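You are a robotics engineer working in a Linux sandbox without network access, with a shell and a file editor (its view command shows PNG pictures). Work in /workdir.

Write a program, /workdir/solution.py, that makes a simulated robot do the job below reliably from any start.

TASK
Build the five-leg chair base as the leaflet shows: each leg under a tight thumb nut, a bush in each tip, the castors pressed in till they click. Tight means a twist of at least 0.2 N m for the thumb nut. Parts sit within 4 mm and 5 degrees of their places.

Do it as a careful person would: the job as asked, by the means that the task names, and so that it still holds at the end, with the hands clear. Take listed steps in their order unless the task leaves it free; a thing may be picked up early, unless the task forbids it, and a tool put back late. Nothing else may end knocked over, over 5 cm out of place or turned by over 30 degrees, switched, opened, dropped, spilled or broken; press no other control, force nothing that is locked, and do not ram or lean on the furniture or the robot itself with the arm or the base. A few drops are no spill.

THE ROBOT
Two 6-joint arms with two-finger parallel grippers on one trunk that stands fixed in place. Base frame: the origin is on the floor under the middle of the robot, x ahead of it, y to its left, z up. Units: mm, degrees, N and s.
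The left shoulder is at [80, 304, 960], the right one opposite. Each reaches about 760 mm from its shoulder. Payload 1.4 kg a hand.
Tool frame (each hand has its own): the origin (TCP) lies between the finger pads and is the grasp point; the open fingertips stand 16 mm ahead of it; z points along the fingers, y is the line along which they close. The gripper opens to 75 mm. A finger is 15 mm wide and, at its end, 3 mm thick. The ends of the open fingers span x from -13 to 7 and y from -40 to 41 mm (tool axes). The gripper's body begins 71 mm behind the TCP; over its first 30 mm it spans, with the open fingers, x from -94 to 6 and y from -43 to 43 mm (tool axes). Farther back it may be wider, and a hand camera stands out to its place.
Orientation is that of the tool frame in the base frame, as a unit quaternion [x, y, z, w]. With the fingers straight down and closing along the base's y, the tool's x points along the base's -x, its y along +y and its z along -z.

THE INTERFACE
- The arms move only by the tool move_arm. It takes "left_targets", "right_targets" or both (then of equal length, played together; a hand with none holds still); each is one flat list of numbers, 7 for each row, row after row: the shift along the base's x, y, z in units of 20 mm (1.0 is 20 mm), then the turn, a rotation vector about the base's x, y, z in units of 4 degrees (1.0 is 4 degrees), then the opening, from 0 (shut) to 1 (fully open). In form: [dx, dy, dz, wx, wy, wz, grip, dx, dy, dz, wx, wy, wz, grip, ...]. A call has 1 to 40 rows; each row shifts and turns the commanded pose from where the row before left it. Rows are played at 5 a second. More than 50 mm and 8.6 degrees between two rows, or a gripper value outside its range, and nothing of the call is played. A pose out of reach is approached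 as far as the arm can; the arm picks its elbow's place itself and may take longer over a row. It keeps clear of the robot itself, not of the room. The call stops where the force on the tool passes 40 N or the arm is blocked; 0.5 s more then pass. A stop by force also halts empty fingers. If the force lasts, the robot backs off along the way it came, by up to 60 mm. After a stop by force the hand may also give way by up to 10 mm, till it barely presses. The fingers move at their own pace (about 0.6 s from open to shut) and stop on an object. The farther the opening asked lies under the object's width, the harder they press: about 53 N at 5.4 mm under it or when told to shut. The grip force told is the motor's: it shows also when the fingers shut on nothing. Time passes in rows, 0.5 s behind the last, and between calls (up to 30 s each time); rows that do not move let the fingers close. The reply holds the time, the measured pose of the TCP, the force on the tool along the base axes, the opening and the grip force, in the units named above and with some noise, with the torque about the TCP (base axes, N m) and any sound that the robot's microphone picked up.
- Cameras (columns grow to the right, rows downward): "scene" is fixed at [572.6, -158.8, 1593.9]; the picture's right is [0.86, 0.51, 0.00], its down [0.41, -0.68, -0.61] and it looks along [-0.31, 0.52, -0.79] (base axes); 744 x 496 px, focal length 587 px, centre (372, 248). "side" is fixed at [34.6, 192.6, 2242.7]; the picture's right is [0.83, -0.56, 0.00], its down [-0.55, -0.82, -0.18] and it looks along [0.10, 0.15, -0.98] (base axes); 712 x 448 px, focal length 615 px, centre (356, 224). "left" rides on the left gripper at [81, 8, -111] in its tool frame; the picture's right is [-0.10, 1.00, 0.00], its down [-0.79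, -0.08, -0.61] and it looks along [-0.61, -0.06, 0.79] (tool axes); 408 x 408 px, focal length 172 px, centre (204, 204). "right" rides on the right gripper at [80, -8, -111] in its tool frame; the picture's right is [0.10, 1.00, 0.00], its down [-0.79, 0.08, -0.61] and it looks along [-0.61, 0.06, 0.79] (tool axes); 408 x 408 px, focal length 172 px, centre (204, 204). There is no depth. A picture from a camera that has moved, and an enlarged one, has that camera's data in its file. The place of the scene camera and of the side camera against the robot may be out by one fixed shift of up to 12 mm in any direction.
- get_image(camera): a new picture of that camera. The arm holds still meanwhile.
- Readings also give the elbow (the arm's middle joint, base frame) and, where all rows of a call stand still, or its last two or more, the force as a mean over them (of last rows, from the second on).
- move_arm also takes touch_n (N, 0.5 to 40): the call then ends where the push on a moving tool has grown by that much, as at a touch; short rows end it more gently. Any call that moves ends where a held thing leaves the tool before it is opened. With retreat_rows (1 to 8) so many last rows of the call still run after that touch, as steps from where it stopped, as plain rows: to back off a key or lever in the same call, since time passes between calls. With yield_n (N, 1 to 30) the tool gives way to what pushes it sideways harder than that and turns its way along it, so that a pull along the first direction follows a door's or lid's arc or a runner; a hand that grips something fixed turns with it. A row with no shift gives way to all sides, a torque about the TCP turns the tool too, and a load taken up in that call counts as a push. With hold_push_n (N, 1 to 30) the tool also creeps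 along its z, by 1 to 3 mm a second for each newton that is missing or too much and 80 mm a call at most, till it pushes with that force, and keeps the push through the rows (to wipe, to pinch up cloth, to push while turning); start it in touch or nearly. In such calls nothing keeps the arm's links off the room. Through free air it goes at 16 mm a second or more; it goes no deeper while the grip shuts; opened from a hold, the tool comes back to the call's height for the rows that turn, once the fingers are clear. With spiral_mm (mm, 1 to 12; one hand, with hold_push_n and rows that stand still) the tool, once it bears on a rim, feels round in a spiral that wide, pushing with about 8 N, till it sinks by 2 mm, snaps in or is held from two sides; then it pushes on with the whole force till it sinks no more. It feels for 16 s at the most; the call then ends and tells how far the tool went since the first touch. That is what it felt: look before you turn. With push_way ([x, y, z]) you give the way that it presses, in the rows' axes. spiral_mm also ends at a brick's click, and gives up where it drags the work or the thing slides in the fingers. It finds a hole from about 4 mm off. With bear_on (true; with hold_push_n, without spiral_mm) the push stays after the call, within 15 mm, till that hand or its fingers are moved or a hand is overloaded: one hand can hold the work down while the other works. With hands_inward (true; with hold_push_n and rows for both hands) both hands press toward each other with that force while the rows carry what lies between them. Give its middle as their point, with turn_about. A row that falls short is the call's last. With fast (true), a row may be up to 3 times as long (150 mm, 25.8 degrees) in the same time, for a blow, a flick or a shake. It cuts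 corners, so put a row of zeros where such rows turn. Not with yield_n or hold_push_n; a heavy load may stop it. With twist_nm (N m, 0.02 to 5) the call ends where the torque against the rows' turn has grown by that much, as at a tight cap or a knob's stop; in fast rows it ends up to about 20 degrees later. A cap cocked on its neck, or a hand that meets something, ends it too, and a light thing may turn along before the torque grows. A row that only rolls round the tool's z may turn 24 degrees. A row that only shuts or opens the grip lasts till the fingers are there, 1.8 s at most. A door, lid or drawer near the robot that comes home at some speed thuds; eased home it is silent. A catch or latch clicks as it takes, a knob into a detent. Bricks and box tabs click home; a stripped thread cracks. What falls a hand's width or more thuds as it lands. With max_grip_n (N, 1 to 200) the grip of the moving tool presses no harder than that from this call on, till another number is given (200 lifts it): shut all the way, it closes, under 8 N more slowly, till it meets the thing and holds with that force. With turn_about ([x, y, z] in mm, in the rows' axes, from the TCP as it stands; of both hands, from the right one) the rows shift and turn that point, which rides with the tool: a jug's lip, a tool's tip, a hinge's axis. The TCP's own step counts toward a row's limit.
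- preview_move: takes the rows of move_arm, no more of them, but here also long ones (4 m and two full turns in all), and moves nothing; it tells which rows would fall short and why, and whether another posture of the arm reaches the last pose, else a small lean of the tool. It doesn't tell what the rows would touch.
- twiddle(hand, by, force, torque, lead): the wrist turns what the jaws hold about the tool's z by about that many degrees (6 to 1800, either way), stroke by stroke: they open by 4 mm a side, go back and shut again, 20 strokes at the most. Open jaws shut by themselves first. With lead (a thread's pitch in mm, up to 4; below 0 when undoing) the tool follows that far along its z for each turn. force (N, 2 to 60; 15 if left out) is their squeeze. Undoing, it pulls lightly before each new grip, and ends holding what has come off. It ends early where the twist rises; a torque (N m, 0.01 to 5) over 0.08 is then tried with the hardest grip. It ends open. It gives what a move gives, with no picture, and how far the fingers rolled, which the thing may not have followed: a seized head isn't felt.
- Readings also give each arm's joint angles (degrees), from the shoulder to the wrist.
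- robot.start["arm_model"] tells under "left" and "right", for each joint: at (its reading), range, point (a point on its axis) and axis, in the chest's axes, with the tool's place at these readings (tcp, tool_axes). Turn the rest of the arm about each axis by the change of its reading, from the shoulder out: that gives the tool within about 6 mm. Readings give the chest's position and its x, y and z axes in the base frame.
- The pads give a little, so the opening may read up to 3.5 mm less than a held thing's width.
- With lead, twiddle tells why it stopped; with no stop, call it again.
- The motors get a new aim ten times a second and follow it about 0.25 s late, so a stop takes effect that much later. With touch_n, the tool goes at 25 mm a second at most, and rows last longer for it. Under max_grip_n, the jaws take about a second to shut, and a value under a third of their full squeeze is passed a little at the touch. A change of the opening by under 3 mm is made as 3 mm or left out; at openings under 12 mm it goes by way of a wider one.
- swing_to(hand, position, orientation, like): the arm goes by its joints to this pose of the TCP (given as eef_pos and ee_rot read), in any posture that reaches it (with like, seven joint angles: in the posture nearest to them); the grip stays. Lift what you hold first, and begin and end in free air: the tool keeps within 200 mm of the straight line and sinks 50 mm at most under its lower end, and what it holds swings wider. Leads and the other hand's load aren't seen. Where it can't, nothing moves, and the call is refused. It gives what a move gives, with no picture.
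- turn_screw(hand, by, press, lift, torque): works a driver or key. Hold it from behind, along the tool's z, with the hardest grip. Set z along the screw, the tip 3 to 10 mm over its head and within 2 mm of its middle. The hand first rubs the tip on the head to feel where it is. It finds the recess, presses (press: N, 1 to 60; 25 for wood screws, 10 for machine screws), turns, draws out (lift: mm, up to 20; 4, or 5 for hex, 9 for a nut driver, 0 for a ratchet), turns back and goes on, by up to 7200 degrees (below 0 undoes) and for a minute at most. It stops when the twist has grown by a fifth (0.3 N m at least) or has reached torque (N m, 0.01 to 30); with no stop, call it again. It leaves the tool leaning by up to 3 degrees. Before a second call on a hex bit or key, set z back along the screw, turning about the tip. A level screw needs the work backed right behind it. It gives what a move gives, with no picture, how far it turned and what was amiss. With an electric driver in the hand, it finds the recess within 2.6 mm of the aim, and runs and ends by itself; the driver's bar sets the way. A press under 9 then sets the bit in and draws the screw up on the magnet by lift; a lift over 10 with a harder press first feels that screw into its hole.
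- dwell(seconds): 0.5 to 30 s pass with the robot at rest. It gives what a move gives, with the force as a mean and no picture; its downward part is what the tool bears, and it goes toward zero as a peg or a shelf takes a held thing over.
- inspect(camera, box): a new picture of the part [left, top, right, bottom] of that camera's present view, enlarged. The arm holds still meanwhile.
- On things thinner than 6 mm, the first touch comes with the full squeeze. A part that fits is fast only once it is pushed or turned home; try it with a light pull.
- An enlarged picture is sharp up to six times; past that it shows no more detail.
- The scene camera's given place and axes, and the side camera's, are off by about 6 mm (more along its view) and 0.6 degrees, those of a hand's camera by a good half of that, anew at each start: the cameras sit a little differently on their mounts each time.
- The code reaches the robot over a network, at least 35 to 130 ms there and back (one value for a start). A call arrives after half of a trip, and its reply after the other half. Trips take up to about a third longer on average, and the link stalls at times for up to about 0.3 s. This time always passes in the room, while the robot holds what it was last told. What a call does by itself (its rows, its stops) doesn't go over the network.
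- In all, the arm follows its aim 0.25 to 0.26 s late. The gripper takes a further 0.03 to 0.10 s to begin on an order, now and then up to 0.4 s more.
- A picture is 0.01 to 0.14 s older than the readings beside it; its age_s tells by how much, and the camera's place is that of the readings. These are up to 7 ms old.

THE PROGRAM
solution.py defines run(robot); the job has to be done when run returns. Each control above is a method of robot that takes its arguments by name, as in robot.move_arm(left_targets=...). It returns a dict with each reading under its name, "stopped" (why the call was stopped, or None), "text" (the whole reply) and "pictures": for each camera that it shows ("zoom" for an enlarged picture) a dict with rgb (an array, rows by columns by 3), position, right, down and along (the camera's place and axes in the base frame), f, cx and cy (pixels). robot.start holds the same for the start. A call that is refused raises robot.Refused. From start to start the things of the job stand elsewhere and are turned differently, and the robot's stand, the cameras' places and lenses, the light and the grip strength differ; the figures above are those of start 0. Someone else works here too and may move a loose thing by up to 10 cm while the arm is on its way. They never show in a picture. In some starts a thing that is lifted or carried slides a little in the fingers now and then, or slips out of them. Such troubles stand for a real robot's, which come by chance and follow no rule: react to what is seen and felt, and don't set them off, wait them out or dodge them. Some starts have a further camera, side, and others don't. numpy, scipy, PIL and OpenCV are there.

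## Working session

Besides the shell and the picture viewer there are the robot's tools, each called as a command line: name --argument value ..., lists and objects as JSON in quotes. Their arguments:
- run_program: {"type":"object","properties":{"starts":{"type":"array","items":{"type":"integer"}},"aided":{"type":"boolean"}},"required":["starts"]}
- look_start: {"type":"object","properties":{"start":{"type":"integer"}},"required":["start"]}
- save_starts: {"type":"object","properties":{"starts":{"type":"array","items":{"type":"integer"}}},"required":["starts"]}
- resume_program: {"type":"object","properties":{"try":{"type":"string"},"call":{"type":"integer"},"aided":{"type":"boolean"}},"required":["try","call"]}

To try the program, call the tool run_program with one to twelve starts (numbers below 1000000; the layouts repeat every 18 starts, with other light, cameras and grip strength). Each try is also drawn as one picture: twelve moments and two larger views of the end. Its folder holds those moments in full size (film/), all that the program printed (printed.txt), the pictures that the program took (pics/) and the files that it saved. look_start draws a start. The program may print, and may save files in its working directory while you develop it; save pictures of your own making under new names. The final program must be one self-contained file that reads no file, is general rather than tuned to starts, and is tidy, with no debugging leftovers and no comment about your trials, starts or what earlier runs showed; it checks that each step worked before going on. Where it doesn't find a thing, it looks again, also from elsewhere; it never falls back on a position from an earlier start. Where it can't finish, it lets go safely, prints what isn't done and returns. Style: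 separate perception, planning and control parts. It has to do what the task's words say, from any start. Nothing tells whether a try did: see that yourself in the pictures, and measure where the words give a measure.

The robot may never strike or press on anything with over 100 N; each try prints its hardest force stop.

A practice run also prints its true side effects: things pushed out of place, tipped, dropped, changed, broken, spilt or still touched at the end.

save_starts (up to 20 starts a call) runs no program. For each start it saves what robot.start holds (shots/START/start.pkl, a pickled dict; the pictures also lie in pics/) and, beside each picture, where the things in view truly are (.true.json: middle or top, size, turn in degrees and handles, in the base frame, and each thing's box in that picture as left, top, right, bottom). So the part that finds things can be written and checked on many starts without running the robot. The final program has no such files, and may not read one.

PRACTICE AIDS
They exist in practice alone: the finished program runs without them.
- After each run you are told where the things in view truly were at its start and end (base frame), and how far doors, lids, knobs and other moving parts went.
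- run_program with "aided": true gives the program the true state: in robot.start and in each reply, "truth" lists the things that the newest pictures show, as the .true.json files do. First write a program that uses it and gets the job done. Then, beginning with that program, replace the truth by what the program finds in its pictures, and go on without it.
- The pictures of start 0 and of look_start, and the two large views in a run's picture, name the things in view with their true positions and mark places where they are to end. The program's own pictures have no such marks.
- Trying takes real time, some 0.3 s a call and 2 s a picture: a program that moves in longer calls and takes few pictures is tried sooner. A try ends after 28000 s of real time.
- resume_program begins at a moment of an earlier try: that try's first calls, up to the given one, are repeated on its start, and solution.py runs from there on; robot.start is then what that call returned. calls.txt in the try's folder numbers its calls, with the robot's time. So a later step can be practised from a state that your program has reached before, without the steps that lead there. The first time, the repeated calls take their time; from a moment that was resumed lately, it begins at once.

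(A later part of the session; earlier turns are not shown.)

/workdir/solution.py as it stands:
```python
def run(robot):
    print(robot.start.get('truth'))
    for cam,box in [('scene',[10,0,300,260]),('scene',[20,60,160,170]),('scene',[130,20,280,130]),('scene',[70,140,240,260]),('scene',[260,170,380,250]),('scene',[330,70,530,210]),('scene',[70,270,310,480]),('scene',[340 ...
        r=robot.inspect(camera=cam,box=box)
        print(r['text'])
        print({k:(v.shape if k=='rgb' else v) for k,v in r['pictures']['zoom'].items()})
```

View /workdir/v/z0.png

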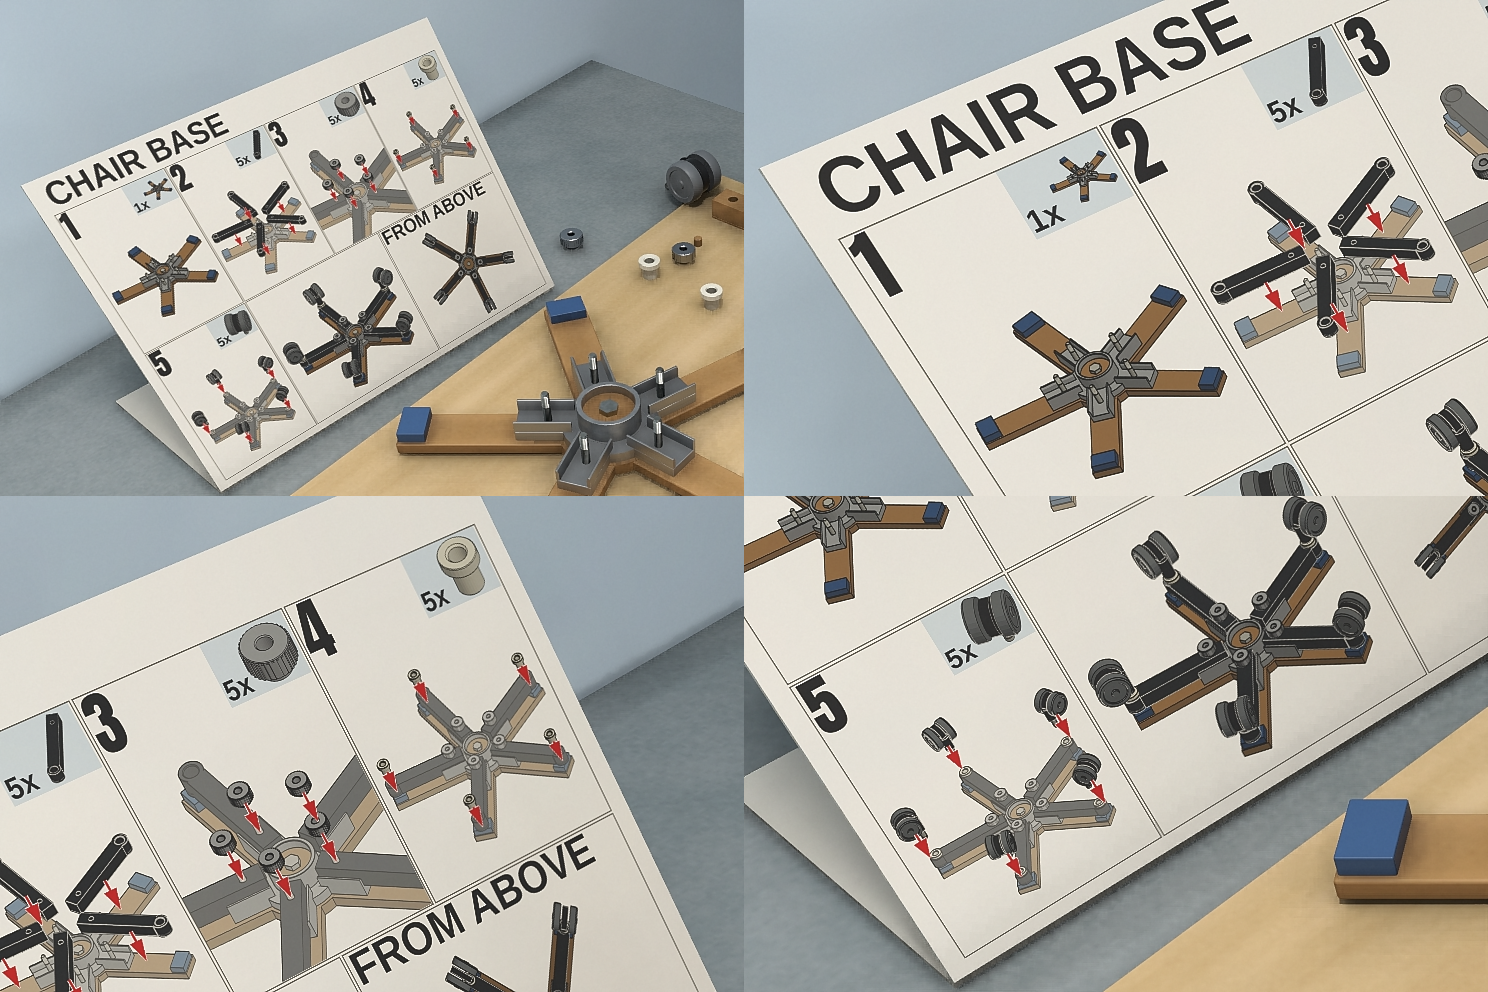

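View /workdir/v/z1.png

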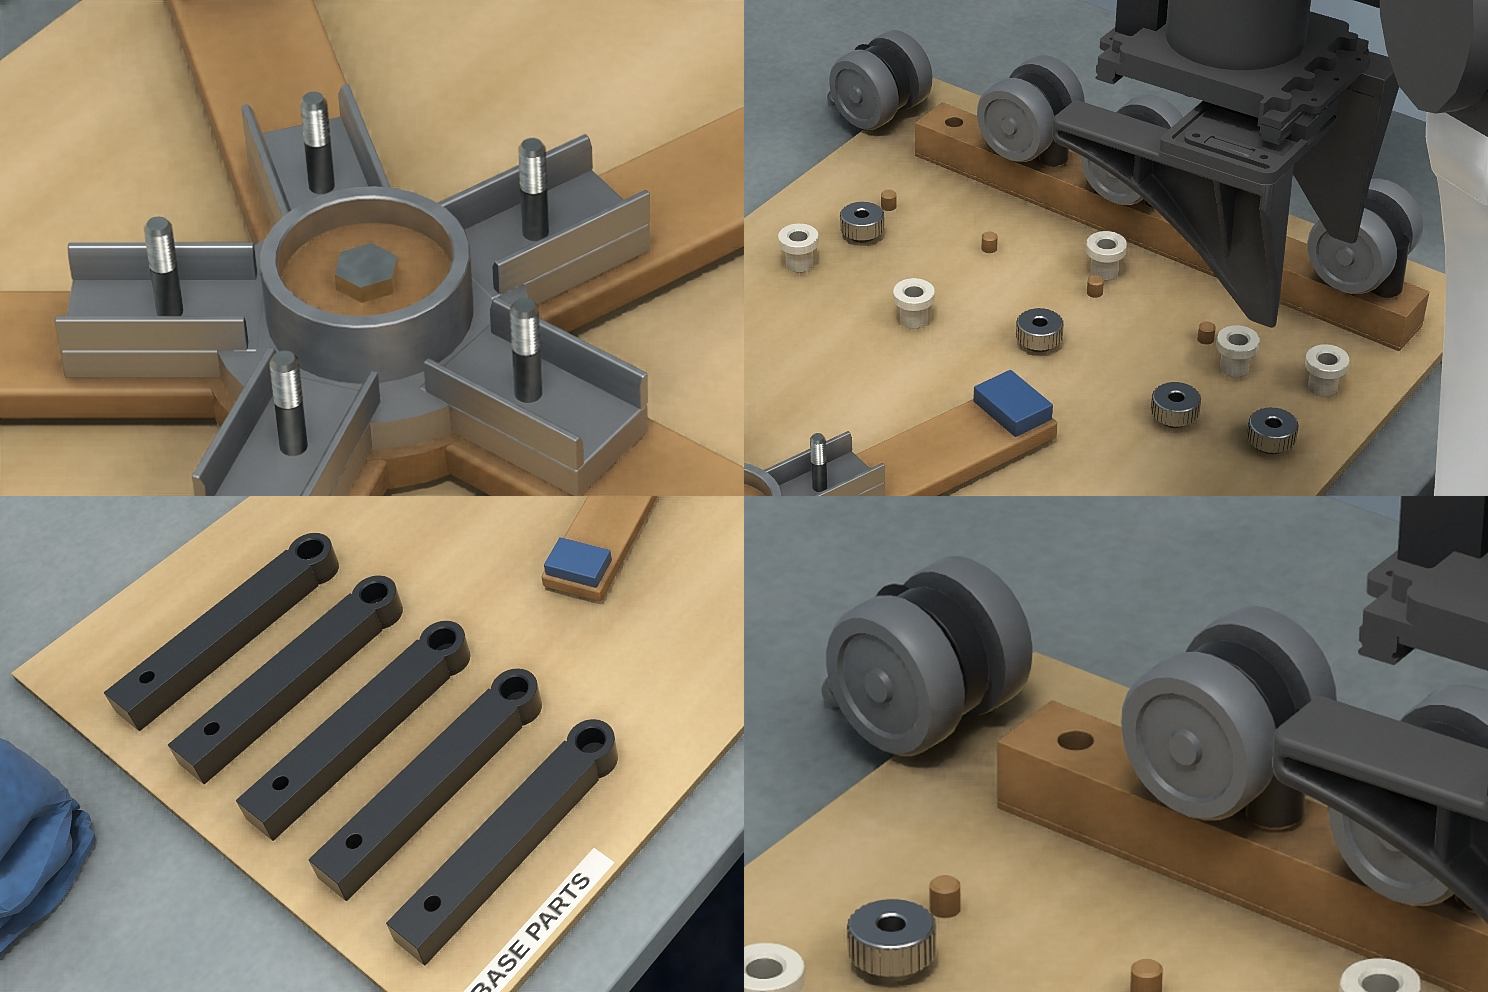

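View /workdir/runs/003_start4/film.png

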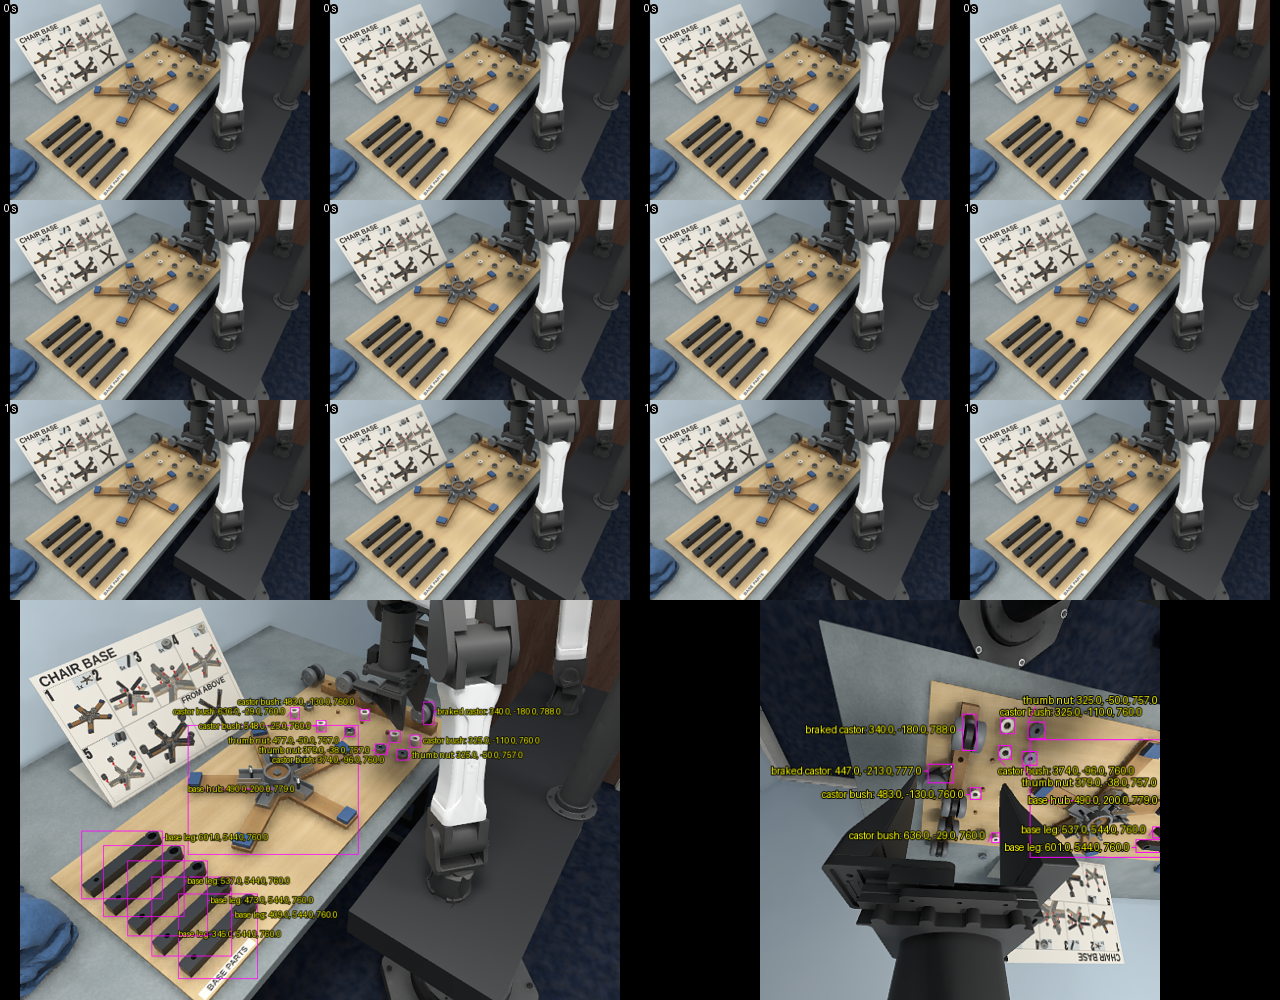

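save_starts --starts '[18,19,20,21,22,23,24,25,26,27,28,29,30,31,32,33,34,35]'

```text
shots/18: start.pkl, pics/000_scene.true.json, pics/000_right.true.json, pics/000_left.true.json, pics/000_side.true.json
shots/19: start.pkl, pics/000_scene.true.json, pics/000_right.true.json, pics/000_left.true.json, pics/000_side.true.json
shots/20: start.pkl, pics/000_scene.true.json, pics/000_right.true.json, pics/000_left.true.json, pics/000_side.true.json
shots/21: start.pkl, pics/000_scene.true.json, pics/000_right.true.json, pics/000_left.true.json, pics/000_side.true.json
shots/22: start.pkl, pics/000_scene.true.json, pics/000_right.true.json, pics/000_left.true.json, pics/000_side.true.json
shots/23: start.pkl, pics/000_scene.true.json, pics/000_right.true.json, pics/000_left.true.json, pics/000_side.true.json
shots/24: start.pkl, pics/000_scene.true.json, pics/000_right.true.json, pics/000_left.true.json, pics/000_side.true.json
shots/25: start.pkl, pics/000_scene.true.json, pics/000_right.true.json, pics/000_left.true.json, pics/000_side.true.json
shots/26: start.pkl, pics/000_scene.true.json, pics/000_right.true.json, pics/000_left.true.json, pics/000_side.true.json
shots/27: start.pkl, pics/000_scene.true.json, pics/000_right.true.json, pics/000_left.true.json, pics/000_side.true.json
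shots/28: start.pkl, pics/000_scene.true.json, pics/000_right.true.json, pics/000_left.true.json, pics/000_side.true.json
shots/29: start.pkl, pics/000_scene.true.json, pics/000_right.true.json, pics/000_left.true.json, pics/000_side.true.json
shots/30: start.pkl, pics/000_scene.true.json, pics/000_right.true.json, pics/000_left.true.json, pics/000_side.true.json
shots/31: start.pkl, pics/000_scene.true.json, pics/000_right.true.json, pics/000_left.true.json, pics/000_side.true.json
shots/32: start.pkl, pics/000_scene.true.json, pics/000_right.true.json, pics/000_left.true.json, pics/000_side.true.json
shots/33: start.pkl, pics/000_scene.true.json, pics/000_right.true.json, pics/000_left.true.json, pics/000_side.true.json
shots/34: start.pkl, pics/000_scene.true.json, pics/000_right.true.json, pics/000_left.true.json, pics/000_side.true.json
shots/35: start.pkl, pics/000_scene.true.json, pics/000_right.true.json, pics/000_left.true.json, pics/000_side.true.json
```

```bash
cd /workdir; python3 - <<'E'
import json,glob,pickle,numpy as np
def T(s):
    T={}
    for f in glob.glob(f'shots/{s}/pics/*.true.json'):
        for t in json.load(open(f))['things']:
            T[(t['name'],tuple(t['centre']))]=t
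    return T
for s in range(18):
    a,b=T(s),T(s+18)
    d=pickle.load(open(f'shots/{s}/start.pkl','rb'));e=pickle.load(open(f'shots/{s+18}/start.pkl','rb'))
    print(s,len(a),len(b),len(set(a)&set(b)),d['pictures']['scene']['position'],e['pictures']['scene']['position'],d['pictures']['side']['position'] if 'side' in d['pictures'] else None,e['pictures']['side']['position'] if 'side' in e['pictures'] else None,d['left_eef_pos'],e['left_eef_pos'],d['right_eef_pos'],e['right_eef_pos'])
E
```

```text
0 16 16 16 [ 572.6 -158.8 1593.9] [ 702.6 -153.9 1500.1] [  34.6  192.6 2242.7] [ 113.7  356.9 2272.5] [312.1, 360.3, 973.0] [300.7, 449.5, 973.0] [269.1, 33.5, 974.8] [270.7, 16.9, 974.6]
1 16 16 16 [ 217.8 -659.8 1620.2] [ 220.9 -797.3 1426.5] [ 208.5   16.5 1958.3] [ 118.8    9.9 1933.1] [271.4, 448.4, 970.3] [274.0, 450.2, 969.9] [338.8, -201.7, 974.0] [365.1, -225.1, 973.7]
2 16 16 16 [ 139.1 -779.8 1942. ] [ 249.7  863.5 1606.7] [  91.3  491.2 2214.4] [ 108.7   39.9 1910.6] [280.2, 440.1, 969.2] [267.5, 57.0, 1002.6] [290.8, -162.6, 1025.3] [335.0, -207.1, 973.1]
3 16 16 16 [ 574.2 -571.6 1731.6] [-6.0000e-01  8.9300e+02  1.4216e+03] [ -40.2 -653.5 2002.2] [ 659.5  184.2 1892.2] [259.3, 85.0, 1011.6] [268.0, 56.0, 996.6] [242.3, -482.6, 1021.1] [327.2, -218.9, 973.1]
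4 16 16 16 [ -34.3  785.7 1505.8] [  37.6  872.2 1458.9] [  83.6  118.6 1814.4] [ 657.7   55.1 2199.4] [266.5, 63.6, 974.4] [262.2, 76.2, 1018.6] [340.6, -200.3, 973.5] [305.4, -132.0, 973.4]
5 16 16 16 [ -78.7 1079.4 1719.1] [   4.  1205.9 1594.2] [  49.   107.1 1831.4] [ 183.8  199.8 1871.9] [261.5, 80.5, 994.7] [261.6, 70.8, 974.9] [277.6, -185.1, 1006.7] [292.2, -160.9, 1006.0]
6 16 16 16 [  41.   927.8 1507.5] [ 140.4 -649.6 1881.8] [ 195.9  177.9 1881.8] [ 441.4  323.6 2252.6] [309.6, 119.2, 973.8] [267.0, 458.6, 969.6] [307.2, -126.8, 973.5] [307.7, -139.4, 975.9]
7 16 16 16 [-136.4 -567.6 2022.9] [ 835.6 -344.2 1592. ] [ 155.9  261.5 1936.5] [ 173.9  429.6 1833. ] [262.2, 459.3, 971.8] [265.3, 462.1, 1021.9] [261.6, -462.4, 1016.5] [295.3, -156.0, 973.1]
8 16 16 16 [ 161.3  918.2 1582. ] [   9.9  861.6 1587.3] [ -59.   271.1 2176.9] [ 189.8   44.4 1996.7] [262.9, 75.6, 1004.9] [265.1, 68.7, 973.4] [300.8, -141.5, 973.0] [246.0, -478.5, 1020.4]
9 16 16 16 [ 257.2 -296.4 1882.5] [ -94.6 1025.7 1748.9] [ 176.5  391.7 1882.3] [ 246.8   63.2 1860.2] [276.7, 445.4, 970.3] [259.2, 81.1, 1008.3] [248.1, -476.5, 1009.4] [282.4, -176.3, 996.9]
10 16 16 16 [  26.5 -634.3 1805.3] [ 828.9 -219.5 1695.2] [  86.7  479.4 2160.6] [ 126.4  421.  1809.1] [265.9, 454.2, 968.1] [267.9, 455.7, 1005.3] [307.0, -139.7, 976.0] [314.3, -111.4, 973.7]
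11 16 16 16 [ -37.5  843.3 1389.1] [  40.4 1186.1 1627.5] [ 598.9   45.4 1865.1] [ 135.4   63.7 1826.2] [268.4, 53.4, 974.3] [264.5, 68.8, 973.9] [292.8, -160.7, 974.0] [285.3, -180.7, 1032.2]
12 16 16 16 [ -68.4  768.6 2007.1] [ 176.8 -730.9 1875.1] [ 842.1   32.5 2168.4] [ 128.2  340.2 1845.4] [276.3, 441.7, 970.9] [278.7, 443.2, 1007.9] [298.8, -146.4, 973.5] [300.0, -146.0, 1015.0]
13 16 16 16 [ -85.4 -858.3 1810.3] [ 253.4 -658.6 1631.2] [ -36.7  361.9 2233.2] [ 151.1  112.8 1948.9] [279.8, 441.8, 1025.5] [278.3, 441.1, 971.0] [298.1, -147.2, 973.0] [333.9, -208.0, 973.1]
14 16 16 16 [  89.5 -647.2 1898.8] [  69.3 1159.5 1775. ] [ 136.3  343.6 1854.1] [  25.7  128.5 2195.7] [274.1, 443.2, 970.0] [266.7, 62.1, 974.6] [346.0, -195.0, 973.6] [339.6, -200.6, 973.5]
15 16 16 16 [ 488.6  992.2 1423.2] [-1.0000e-01  1.1196e+03  1.7542e+03] [  88.4  321.3 2250.4] [ 729.2 -173.8 1869.3] [283.6, 437.3, 1016.7] [262.9, 78.8, 1019.4] [321.8, -228.2, 973.0] [292.2, -159.9, 972.6]
16 16 16 16 [  29.   960.2 1108.3] [ 764.6 -432.8 1717.5] [ 320.9  300.2 1890.2] [ 251.4  -89.9 1884.2] [268.6, 49.7, 974.3] [267.8, 51.9, 974.1] [338.1, -201.8, 973.4] [310.9, -241.5, 972.7]
17 16 16 16 [ 139.8  874.7 1591. ] [ 836.8 -278.9 1629.8] [ 262.5  204.5 1893.4] [  29.6  370.8 1821.3] [304.8, 132.0, 974.6] [264.2, 462.7, 970.0] [308.6, -121.7, 975.0] [315.8, -101.0, 975.4]
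```

```bash
mkdir -p /workdir/src; cd /workdir; cat > kinfit.py <<'E'
import pickle,numpy as np
from scipy.spatial.transform import Rotation as Rot
from scipy.optimize import least_squares
def Rz(a): c,s=np.cos(a),np.sin(a); return np.array([[c,-s,0],[s,c,0],[0,0,1]])
def Ry(a): c,s=np.cos(a),np.sin(a); return np.array([[c,0,s],[0,1,0],[-s,0,c]])
def Rx(a): c,s=np.cos(a),np.sin(a); return np.array([[1,0,0],[0,c,-s],[0,s,c]])
for side,sg in(('left',-1),('right',1)):
  out=[]
  for s in range(36):
    d=pickle.load(open(f'shots/{s}/start.pkl','rb'));m=d['arm_model'][side]
    q=np.radians(np.delete(m['at'],2));P=np.delete(np.array(m['point']),2,0)
    R=Rz(sg*q[0]); o=[]
    o+=list(R.T@(P[1]-P[0])); R=R@Ry(q[1])
    o+=list(R.T@(P[2]-P[1])); R=R@Ry(q[2])
    o+=list(R.T@(P[3]-P[2])); R=R@Ry(q[3])
    o+=list(R.T@(P[4]-P[3])); A=np.delete(np.array(m['axis']),2,0)
    a5=R.T@A[4]; R=R@Rx(sg*(q[4]-np.pi/2))
    o+=list(R.T@(P[5]-P[4])); a6=R.T@A[5]; R=R@Rz(sg*q[5])
    o+=list(R.T@(np.array(m['tcp'])-P[5]))
    T=R.T@np.array(m['tool_axes']).T
    o+=list(Rot.from_matrix(T).as_rotvec(degrees=True))+list(a5)+list(a6)
    o+=list(np.array(d[side+'_eef_pos'])-np.array(m['tcp']))
    c=d['pictures'][side]; Rt=Rot.from_quat(d[side+'_ee_rot']).as_matrix()
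    o+=list(Rt.T@(c['position']-np.array(d[side+'_eef_pos'])))+list(Rt.T@c['right'])+list(Rt.T@c['down'])+list(Rt.T@c['along'])
    out.append(o)
  np.set_printoptions(precision=4,suppress=True,linewidth=150)
  print(side);print(np.c_[np.mean(out,0).reshape(-1,3),np.std(out,0).reshape(-1,3)])
E
python3 kinfit.py
```

```text
left
[[  20.0067   -0.0205   40.9       0.0246    0.0289    0.    ]
 [  -0.0035   -0.0086  263.9952    0.0449    0.0386    0.0338]
 [ -59.9994    0.0043  245.0063    0.05      0.0424    0.0374]
 [ -39.4963    0.0237   73.9888    0.0424    0.0446    0.0424]
 [  39.4883   -0.008    35.3093    0.0389    0.0459    0.0418]
 [  44.0085    0.0219  131.0023    0.0433    0.0373    0.0422]
 [   0.0001   -0.0004    0.0001    0.0034    0.0039    0.0034]
 [  -1.        0.        0.        0.        0.0001    0.0001]
 [   0.       -0.       -1.        0.0001    0.0001    0.    ]
 [   0.0111   -0.0056  959.9917    0.0994    0.1026    0.0982]
 [  80.0766    8.0426 -111.3746    1.1883    1.2446    0.1692]
 [  -0.0974    0.9952   -0.        0.0015    0.0002    0.0009]
 [  -0.787    -0.0771   -0.6122    0.0008    0.0013    0.0009]
 [  -0.6093   -0.0596    0.7907    0.0009    0.0013    0.0007]]
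right
[[  19.9979    0.0276   40.9       0.0296    0.0314    0.    ]
 [   0.0024   -0.0022  263.9961    0.0399    0.0409    0.0281]
 [ -60.0016    0.001   244.9957    0.0387    0.0394    0.0387]
 [ -39.5068   -0.023    73.9976    0.0484    0.0413    0.0344]
 [  39.4982   -0.0092   35.3056    0.0474    0.0469    0.0391]
 [  44.0011    0.0068  130.9978    0.0415    0.0352    0.0403]
 [  -0.0012    0.0004   -0.0001    0.0047    0.0042    0.0042]
 [   1.        0.        0.        0.        0.0001    0.0001]
 [  -0.        0.        1.        0.0001    0.0001    0.    ]
 [   0.        0.0028  960.0111    0.1       0.0928    0.1149]
 [  80.4297   -7.7486 -111.1035    0.3321    0.3334    0.173 ]
 [   0.0973    0.9953    0.        0.0013    0.0001    0.0009]
 [  -0.787     0.077    -0.6121    0.0007    0.0012    0.0009]
 [  -0.6092    0.0595    0.7908    0.0009    0.0011    0.0007]]
```

```bash
cd /workdir; cat > src/xlib.py <<'E'
import numpy as np, pickle, time
from scipy.spatial.transform import Rotation as Rot
np.set_printoptions(precision=2,suppress=True,linewidth=170)
def Rz(a): a=np.radians(a);c,s=np.cos(a),np.sin(a); return np.array([[c,-s,0],[s,c,0],[0,0,1]])
def Ry(a): a=np.radians(a);c,s=np.cos(a),np.sin(a); return np.array([[c,0,s],[0,1,0],[-s,0,c]])
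def Rx(a): a=np.radians(a);c,s=np.cos(a),np.sin(a); return np.array([[1,0,0],[0,c,-s],[0,s,c]])
def rv(R): return Rot.from_matrix(R).as_rotvec(degrees=True)
def mat(v): return Rot.from_rotvec(v,degrees=True).as_matrix()
SG={'left':-1,'right':1}
LO=np.array([-148,-88,2,-88,2,-118.]);HI=np.array([173,118,175,88,178,118.])
def frames(side,q):
    sg=SG[side];out=[]
    R=Rz(sg*q[0]);p=np.array([60,-300.*sg,960]);out.append((p,R))
    p=p+R@[20,0,0];R=R@Ry(q[1]);out.append((p,R))
    p=p+R@[0,0,264];R=R@Ry(q[2]);out.append((p,R))
    p=p+R@[-60,0,245];R=R@Ry(q[3]);out.append((p,R))
    p=p+R@[0,0,74];R=R@Rx(sg*(q[4]-90));out.append((p,R))
    R=R@Rz(sg*q[5]);out.append((p,R))
    p=p+R@[44,0,166.3];out.append((p,R))
    return out
def fk(side,q): return frames(side,q)[-1]
def ik(side,p,R):
    sg=SG[side];W=p-R@[44,0,166.3]-[60,-300.*sg,960]
    h=np.degrees(np.arctan2(W[1],W[0]));Rl=Rz(-h)@R;z=Rl[:,2]
    b=-np.degrees(np.arcsin(np.clip(z[1],-1,1)));pit=np.degrees(np.arctan2(z[0],z[2]))%360
    M=(Ry(pit)@Rx(b)).T@Rl;c=np.degrees(np.arctan2(M[1,0],M[0,0]))
    r=np.hypot(W[0],W[1])-20-74*np.sin(np.radians(pit));zz=W[2]-74*np.cos(np.radians(pit))
    d=np.hypot(r,zz);L2=np.hypot(60,245);ce=(d*d-264**2-L2**2)/(2*264*L2)
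    if abs(ce)>1: return None
    e=np.arccos(ce);q2=np.degrees(np.arctan2(r,zz)-np.arctan2(L2*np.sin(e),264+L2*np.cos(e)));q3=np.degrees(e+np.arctan2(60,245))
    return np.array([sg*h,q2,q3,pit-q2-q3,90+sg*b,sg*c])
DOWN=np.diag([-1.,1,-1])
def pose(yaw,tilt=0,tdir=None):
    """camera lies toward yaw+180; fingers lean by tilt toward heading tdir"""
    if tdir is None: tdir=yaw
    return Rz(tdir)@Ry(-tilt)@Rz(yaw-tdir)@DOWN
class X:
    def __init__(s,robot):
        s.r=robot;s.last=dict(robot.start);s.log=[('start',{},robot.start)];s.cmd={};s.g={}
        for a in SG: s.cmd[a]=s.read(a);s.g[a]=s.last[a+'_grip_width']/75 if s.last[a+'_finger_force']<2 else 0.
        for a in SG: s.g[a]=min(1,s.g[a])
    def read(s,a): return np.array(s.last[a+'_eef_pos']),Rot.from_quat(s.last[a+'_ee_rot']).as_matrix()
    def q(s,a): return np.delete(s.last[a+'_joint angles'],2)
    def call(s,name,**k):
        t=time.time();r=getattr(s.r,name)(**k);s.dt=time.time()-t;s.last.update({a:b for a,b in r.items()});s.log.append((name,k,r));return r
    def rows(s,a,p,R,step=30,ang=7,g=None,n=None,start=None):
        p0,R0=start or s.cmd[a];d=np.array(p,float)-p0;w=rv(R@R0.T)
        if g is not None: s.g[a]=g
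        n=n or max(1,int(np.ceil(max(np.linalg.norm(d)/step,np.linalg.norm(w)/ang))))
        return [list(d/n/20)+list(w/n/4)+[s.g[a]] for _ in range(n)]
    def go(s,a,p,R=None,step=30,ang=7,g=None,rest=0,n=None,rel=False,**k):
        if rel: s.cmd[a]=s.read(a)
        if R is None: R=s.cmd[a][1]
        rows=s.rows(a,p,R,step,ang,g,n)+[[0]*6+[s.g[a]]]*rest
        for i in range(0,len(rows),40):
            r=s.call('move_arm',**{a+'_targets':[float(v) for row in rows[i:i+40] for v in row]},**k)
        s.cmd[a]=(np.array(p,float),R)
        return r
    def show(s,a,tag=''):
        p,R=s.read(a);cp,cR=s.cmd[a];L=s.last
        print(tag,'t%.1f'%L['time_s'],'p',p,'err',p-cp,rv(R@cR.T),'F',L[a+'_contact_force'],'M',L[a+'_moment'],'w',L[a+'_grip_width'],L[a+'_finger_force'],'q',s.q(a),L['stopped'],'rt%.1f'%s.dt)
    def extra(s):
        import re
        return [l for l in s.last['text'].split('\n') if not re.match(r'(left_|right_|chest|time_s)',l)]
    def pic(s,cam): return s.call('get_image',camera=cam)['pictures'][cam]
    def zoom(s,cam,box): return s.call('inspect',camera=cam,box=[float(b) for b in box])['pictures']['zoom']
    def zoom_at(s,cam,pic,P,rad):
        u=proj(pic,np.array(P,float));h=rad*pic['f']/np.linalg.norm(P-pic['position']);H,W=pic['rgb'].shape[:2]
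        box=[max(0,u[0]-h),max(0,u[1]-h),min(W,u[0]+h),min(H,u[1]+h)]
        if box[2]-box[0]<10 or box[3]-box[1]<10: return None
        return s.zoom(cam,box)
    def save(s,name='log.pkl'): pickle.dump(s.log,open(name,'wb'))
def proj(c,P):
    d=P-c['position'];z=d@c['along']
    return np.stack([c['cx']+c['f']*(d@c['right'])/z,c['cy']+c['f']*(d@c['down'])/z],-1)
E
cat > exp1.py <<'E'
def run(robot):
    x=X(robot);T=robot.start['truth']
    import os;print(os.getcwd(),os.path.exists('/workdir/src/xlib.py'))
    hub=np.array([t for t in T if t['name']=='base hub'][0]['centre'])
    a='left'
    print(ik(a,*x.read(a)),x.q(a))
    x.go(a,x.cmd[a][0],n=1);x.show(a,'still');print(x.last['text'],x.last['pictures'].keys())
    x.go(a,x.cmd[a][0],n=1);x.show(a,'still')
    x.go(a,[350,200,930],pose(0));x.show(a);x.pic(a)
    for i in range(3): x.go(a,x.cmd[a][0],n=1);x.show(a,'still')
    for d in [(1,0,0)]*5+[(-1,0,0)]*5+[(0,1,0)]*5+[(0,-1,0)]*5+[(0,0,1)]*5+[(0,0,-1)]*5:
        x.go(a,x.cmd[a][0]+d,n=1);x.show(a,d)
    for dx,dy,z,yaw,tilt in [(-100,0,900,0,0),(0,0,870,0,0),(0,0,870,60,0),(0,0,870,-90,0),(0,0,900,-15,30),(100,0,860,-15,35),(-200,0,860,0,0),(-100,150,860,20,0),(-100,-150,860,-40,0),(-100,0,900,0,0)]:
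        p=np.array([hub[0]+dx,hub[1]+dy,z]);R=pose(yaw,tilt);print('ik',ik(a,p,R))
        x.go(a,p,R);x.show(a);pic=x.pic(a);x.zoom_at(a,pic,hub,110)
    x.save()
E
cat src/xlib.py exp1.py > solution.py
```

```text
(no output)
```

run_program --starts '[4]' --aided true

```text
start 4: the program ran to its end; ended at 53 s after 67 calls; force stops 0; side effects: none; picture: runs/005_start4/film.png
truly, at the start (base frame, mm): base hub middle [490.0, 200.0, 779.0], turned -90.0 degrees; base leg middle [345.0, 544.0, 760.0], turned -90.0 degrees; castor bush middle [325.0, -110.0, 760.0], turned -90.0 degrees; base leg middle [409.0, 544.0, 760.0], turned -90.0 degrees; castor bush middle [374.0, -96.0, 760.0], turned 12.0 degrees; base leg middle [473.0, 544.0, 760.0], turned -90.0 degrees; castor bush middle [483.0, -130.0, 760.0], turned -59.0 degrees; base leg middle [537.0, 544.0, 760.0], turned -90.0 degrees; castor bush middle [548.0, -25.0, 760.0], turned 98.0 degrees; base leg middle [601.0, 544.0, 760.0], turned -90.0 degrees; castor bush middle [636.0, -29.0, 760.0], turned 71.0 degrees; thumb nut middle [325.0, -50.0, 757.0], turned -90.0 degrees; braked castor middle [340.0, -180.0, 788.0], turned 0.0 degrees; thumb nut middle [379.0, -38.0, 757.0], turned 83.0 degrees; braked castor middle [447.0, -213.0, 777.0], turned 40.0 degrees; thumb nut middle [477.0, -50.0, 757.0], turned -90.0 degrees
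truly, at the end (base frame, mm): base hub middle [490.0, 200.0, 779.0], turned -90.0 degrees; base leg middle [345.0, 544.0, 760.0], turned -90.0 degrees; castor bush middle [325.0, -110.0, 760.0], turned -90.0 degrees; base leg middle [409.0, 544.0, 760.0], turned -90.0 degrees; castor bush middle [374.0, -96.0, 760.0], turned 12.0 degrees; base leg middle [473.0, 544.0, 760.0], turned -90.0 degrees; castor bush middle [483.0, -130.0, 760.0], turned -59.0 degrees; base leg middle [537.0, 544.0, 760.0], turned -90.0 degrees; castor bush middle [548.0, -25.0, 760.0], turned 98.0 degrees; base leg middle [601.0, 544.0, 760.0], turned -90.0 degrees; castor bush middle [636.0, -29.0, 760.0], turned 71.0 degrees; thumb nut middle [325.0, -50.0, 757.0], turned -90.0 degrees; braked castor middle [340.0, -180.0, 788.0], turned 0.0 degrees; thumb nut middle [379.0, -38.0, 757.0], turned 83.0 degrees; braked castor middle [447.0, -213.0, 777.0], turned 40.0 degrees; thumb nut middle [477.0, -50.0, 757.0], turned -90.0 degrees
[16.7 17.5 95.4 67.2 90.6 16.6] None rt0.5
(0, 0, -1) t28.1 p [350.2 201.9 931.3] err [0.2 1.9 0.3] [ 0.57 -0.11 -0.11] F [-0.1, 0.4, 0.5] M [0.1, 0.01, -0.01] w 75.1 0.0 q [16.7 17.5 95.5 67.1 90.6 16.6] None rt0.4
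(0, 0, -1) t28.8 p [349.9 201.8 931.2] err [-0.1  1.8  1.2] [ 0.57 -0.23 -0.11] F [-1.0, -0.9, 0.6] M [0.05, 0.01, -0.06] w 75.1 0.1 q [16.7 17.5 95.5 67.1 90.6 16.6] None rt0.4
ik [14.97 27.24 88.98 63.78 90.   14.97]
 t29.8 p [382.  200.5 903.5] err [-8.   0.5  3.5] [0.8  0.57 0.23] F [-7.0, 1.1, -1.7] M [0.09, 0.07, 0.07] w 75.1 0.1 q [15.4 26.  90.1 64.6 90.6 15.7] None rt0.5
ik [11.91 53.52 51.75 74.73 90.   11.91]
 t31.2 p [493.4 199.4 874.7] err [ 3.4 -0.6  4.7] [ 0.11 -2.29  0.34] F [-9.2, 1.7, -2.6] M [0.01, -0.04, 0.06] w 75.1 0.0 q [12.1 51.4 54.3 72.1 90.6 12.4] None rt0.7
ik [ 7.8  44.98 67.08 67.94 90.   67.8 ]
 t33.7 p [485.3 200.1 860. ] err [ -4.7   0.1 -10. ] [ 0.7   1.99 -2.87] F [10.7, -1.9, 0.9] M [0.05, 0.05, -0.03] w 75.1 0.0 q [ 8.2 47.  65.9 69.1 90.5 65.3] None rt1.2
ik [ 18.51  44.25  68.35  67.39  90.   -71.49]
 t38.8 p [487.2 204.5 861.3] err [-2.8  4.5 -8.7] [0.81 1.62 2.92] F [11.7, -2.6, 1.0] M [0.09, 0.04, 0.07] w 75.1 0.1 q [ 18.1  46.2  67.2  68.5  90.3 -69. ] None rt2.4
ik [12.88 21.93 99.08 29.01 88.94 -1.84]
 t41.8 p [485.6 197.5 891.9] err [-4.4 -2.5 -8.1] [ 0.78  2.13 -2.86] F [8.1, -2.9, 0.1] M [0.02, 0.09, -0.07] w 75.1 0.0 q [13.2 23.5 98.  30.9 87.9 -4.3] None rt1.4
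ik [10.15 42.02 78.8  24.28 87.22 -3.97]
 t43.3 p [582.3 201.3 864. ] err [-7.7  1.3  4. ] [0.35 0.6  0.39] F [-8.4, 0.9, -0.4] M [0.04, 0.14, 0.1] w 75.1 0.0 q [10.3 40.4 80.4 24.9 87.7 -3.6] None rt0.7
ik [ 20.05  10.76 121.16  48.08  90.    20.05]
 t46.0 p [296.5 199.8 857. ] err [ 6.5 -0.2 -3. ] [ 0.11 -0.34 -1.03] F [5.6, -0.5, -0.5] M [-0.01, -0.07, -0.05] w 75.1 0.0 q [ 19.9  12.  120.3  47.3  90.2  18.9] None rt1.3
ik [-9.94 27.7  97.81 54.49 90.   10.06]
 t48.2 p [390.4 347.7 861.4] err [ 0.4 -2.3  1.4] [ 0.73 -1.5   0.28] F [-6.3, -1.3, -1.1] M [0.03, -0.05, 0.1] w 75.1 0.0 q [-9.4 26.  99.7 52.6 90.5 10.9] None rt1.0
ik [37.42 45.87 67.82 66.31 90.   -2.58]
 t51.0 p [391.9  46.9 864.7] err [ 1.9 -3.1  4.7] [-1.6  -1.37  1.32] F [-8.1, 5.2, -0.5] M [0.01, -0.07, 0.02] w 75.1 0.0 q [37.4 44.2 69.4 64.4 89.7 -1.3] None rt1.2
ik [14.97 27.24 88.98 63.78 90.   14.97]
 t52.9 p [392.4 196.3 896.6] err [ 2.4 -3.7 -3.4] [ 0.11  0.46 -1.72] F [7.8, -1.9, 0.4] M [-0.09, -0.03, -0.02] w 75.1 0.0 q [15.6 28.7 87.7 64.1 90.  13.9] None rt0.9
```

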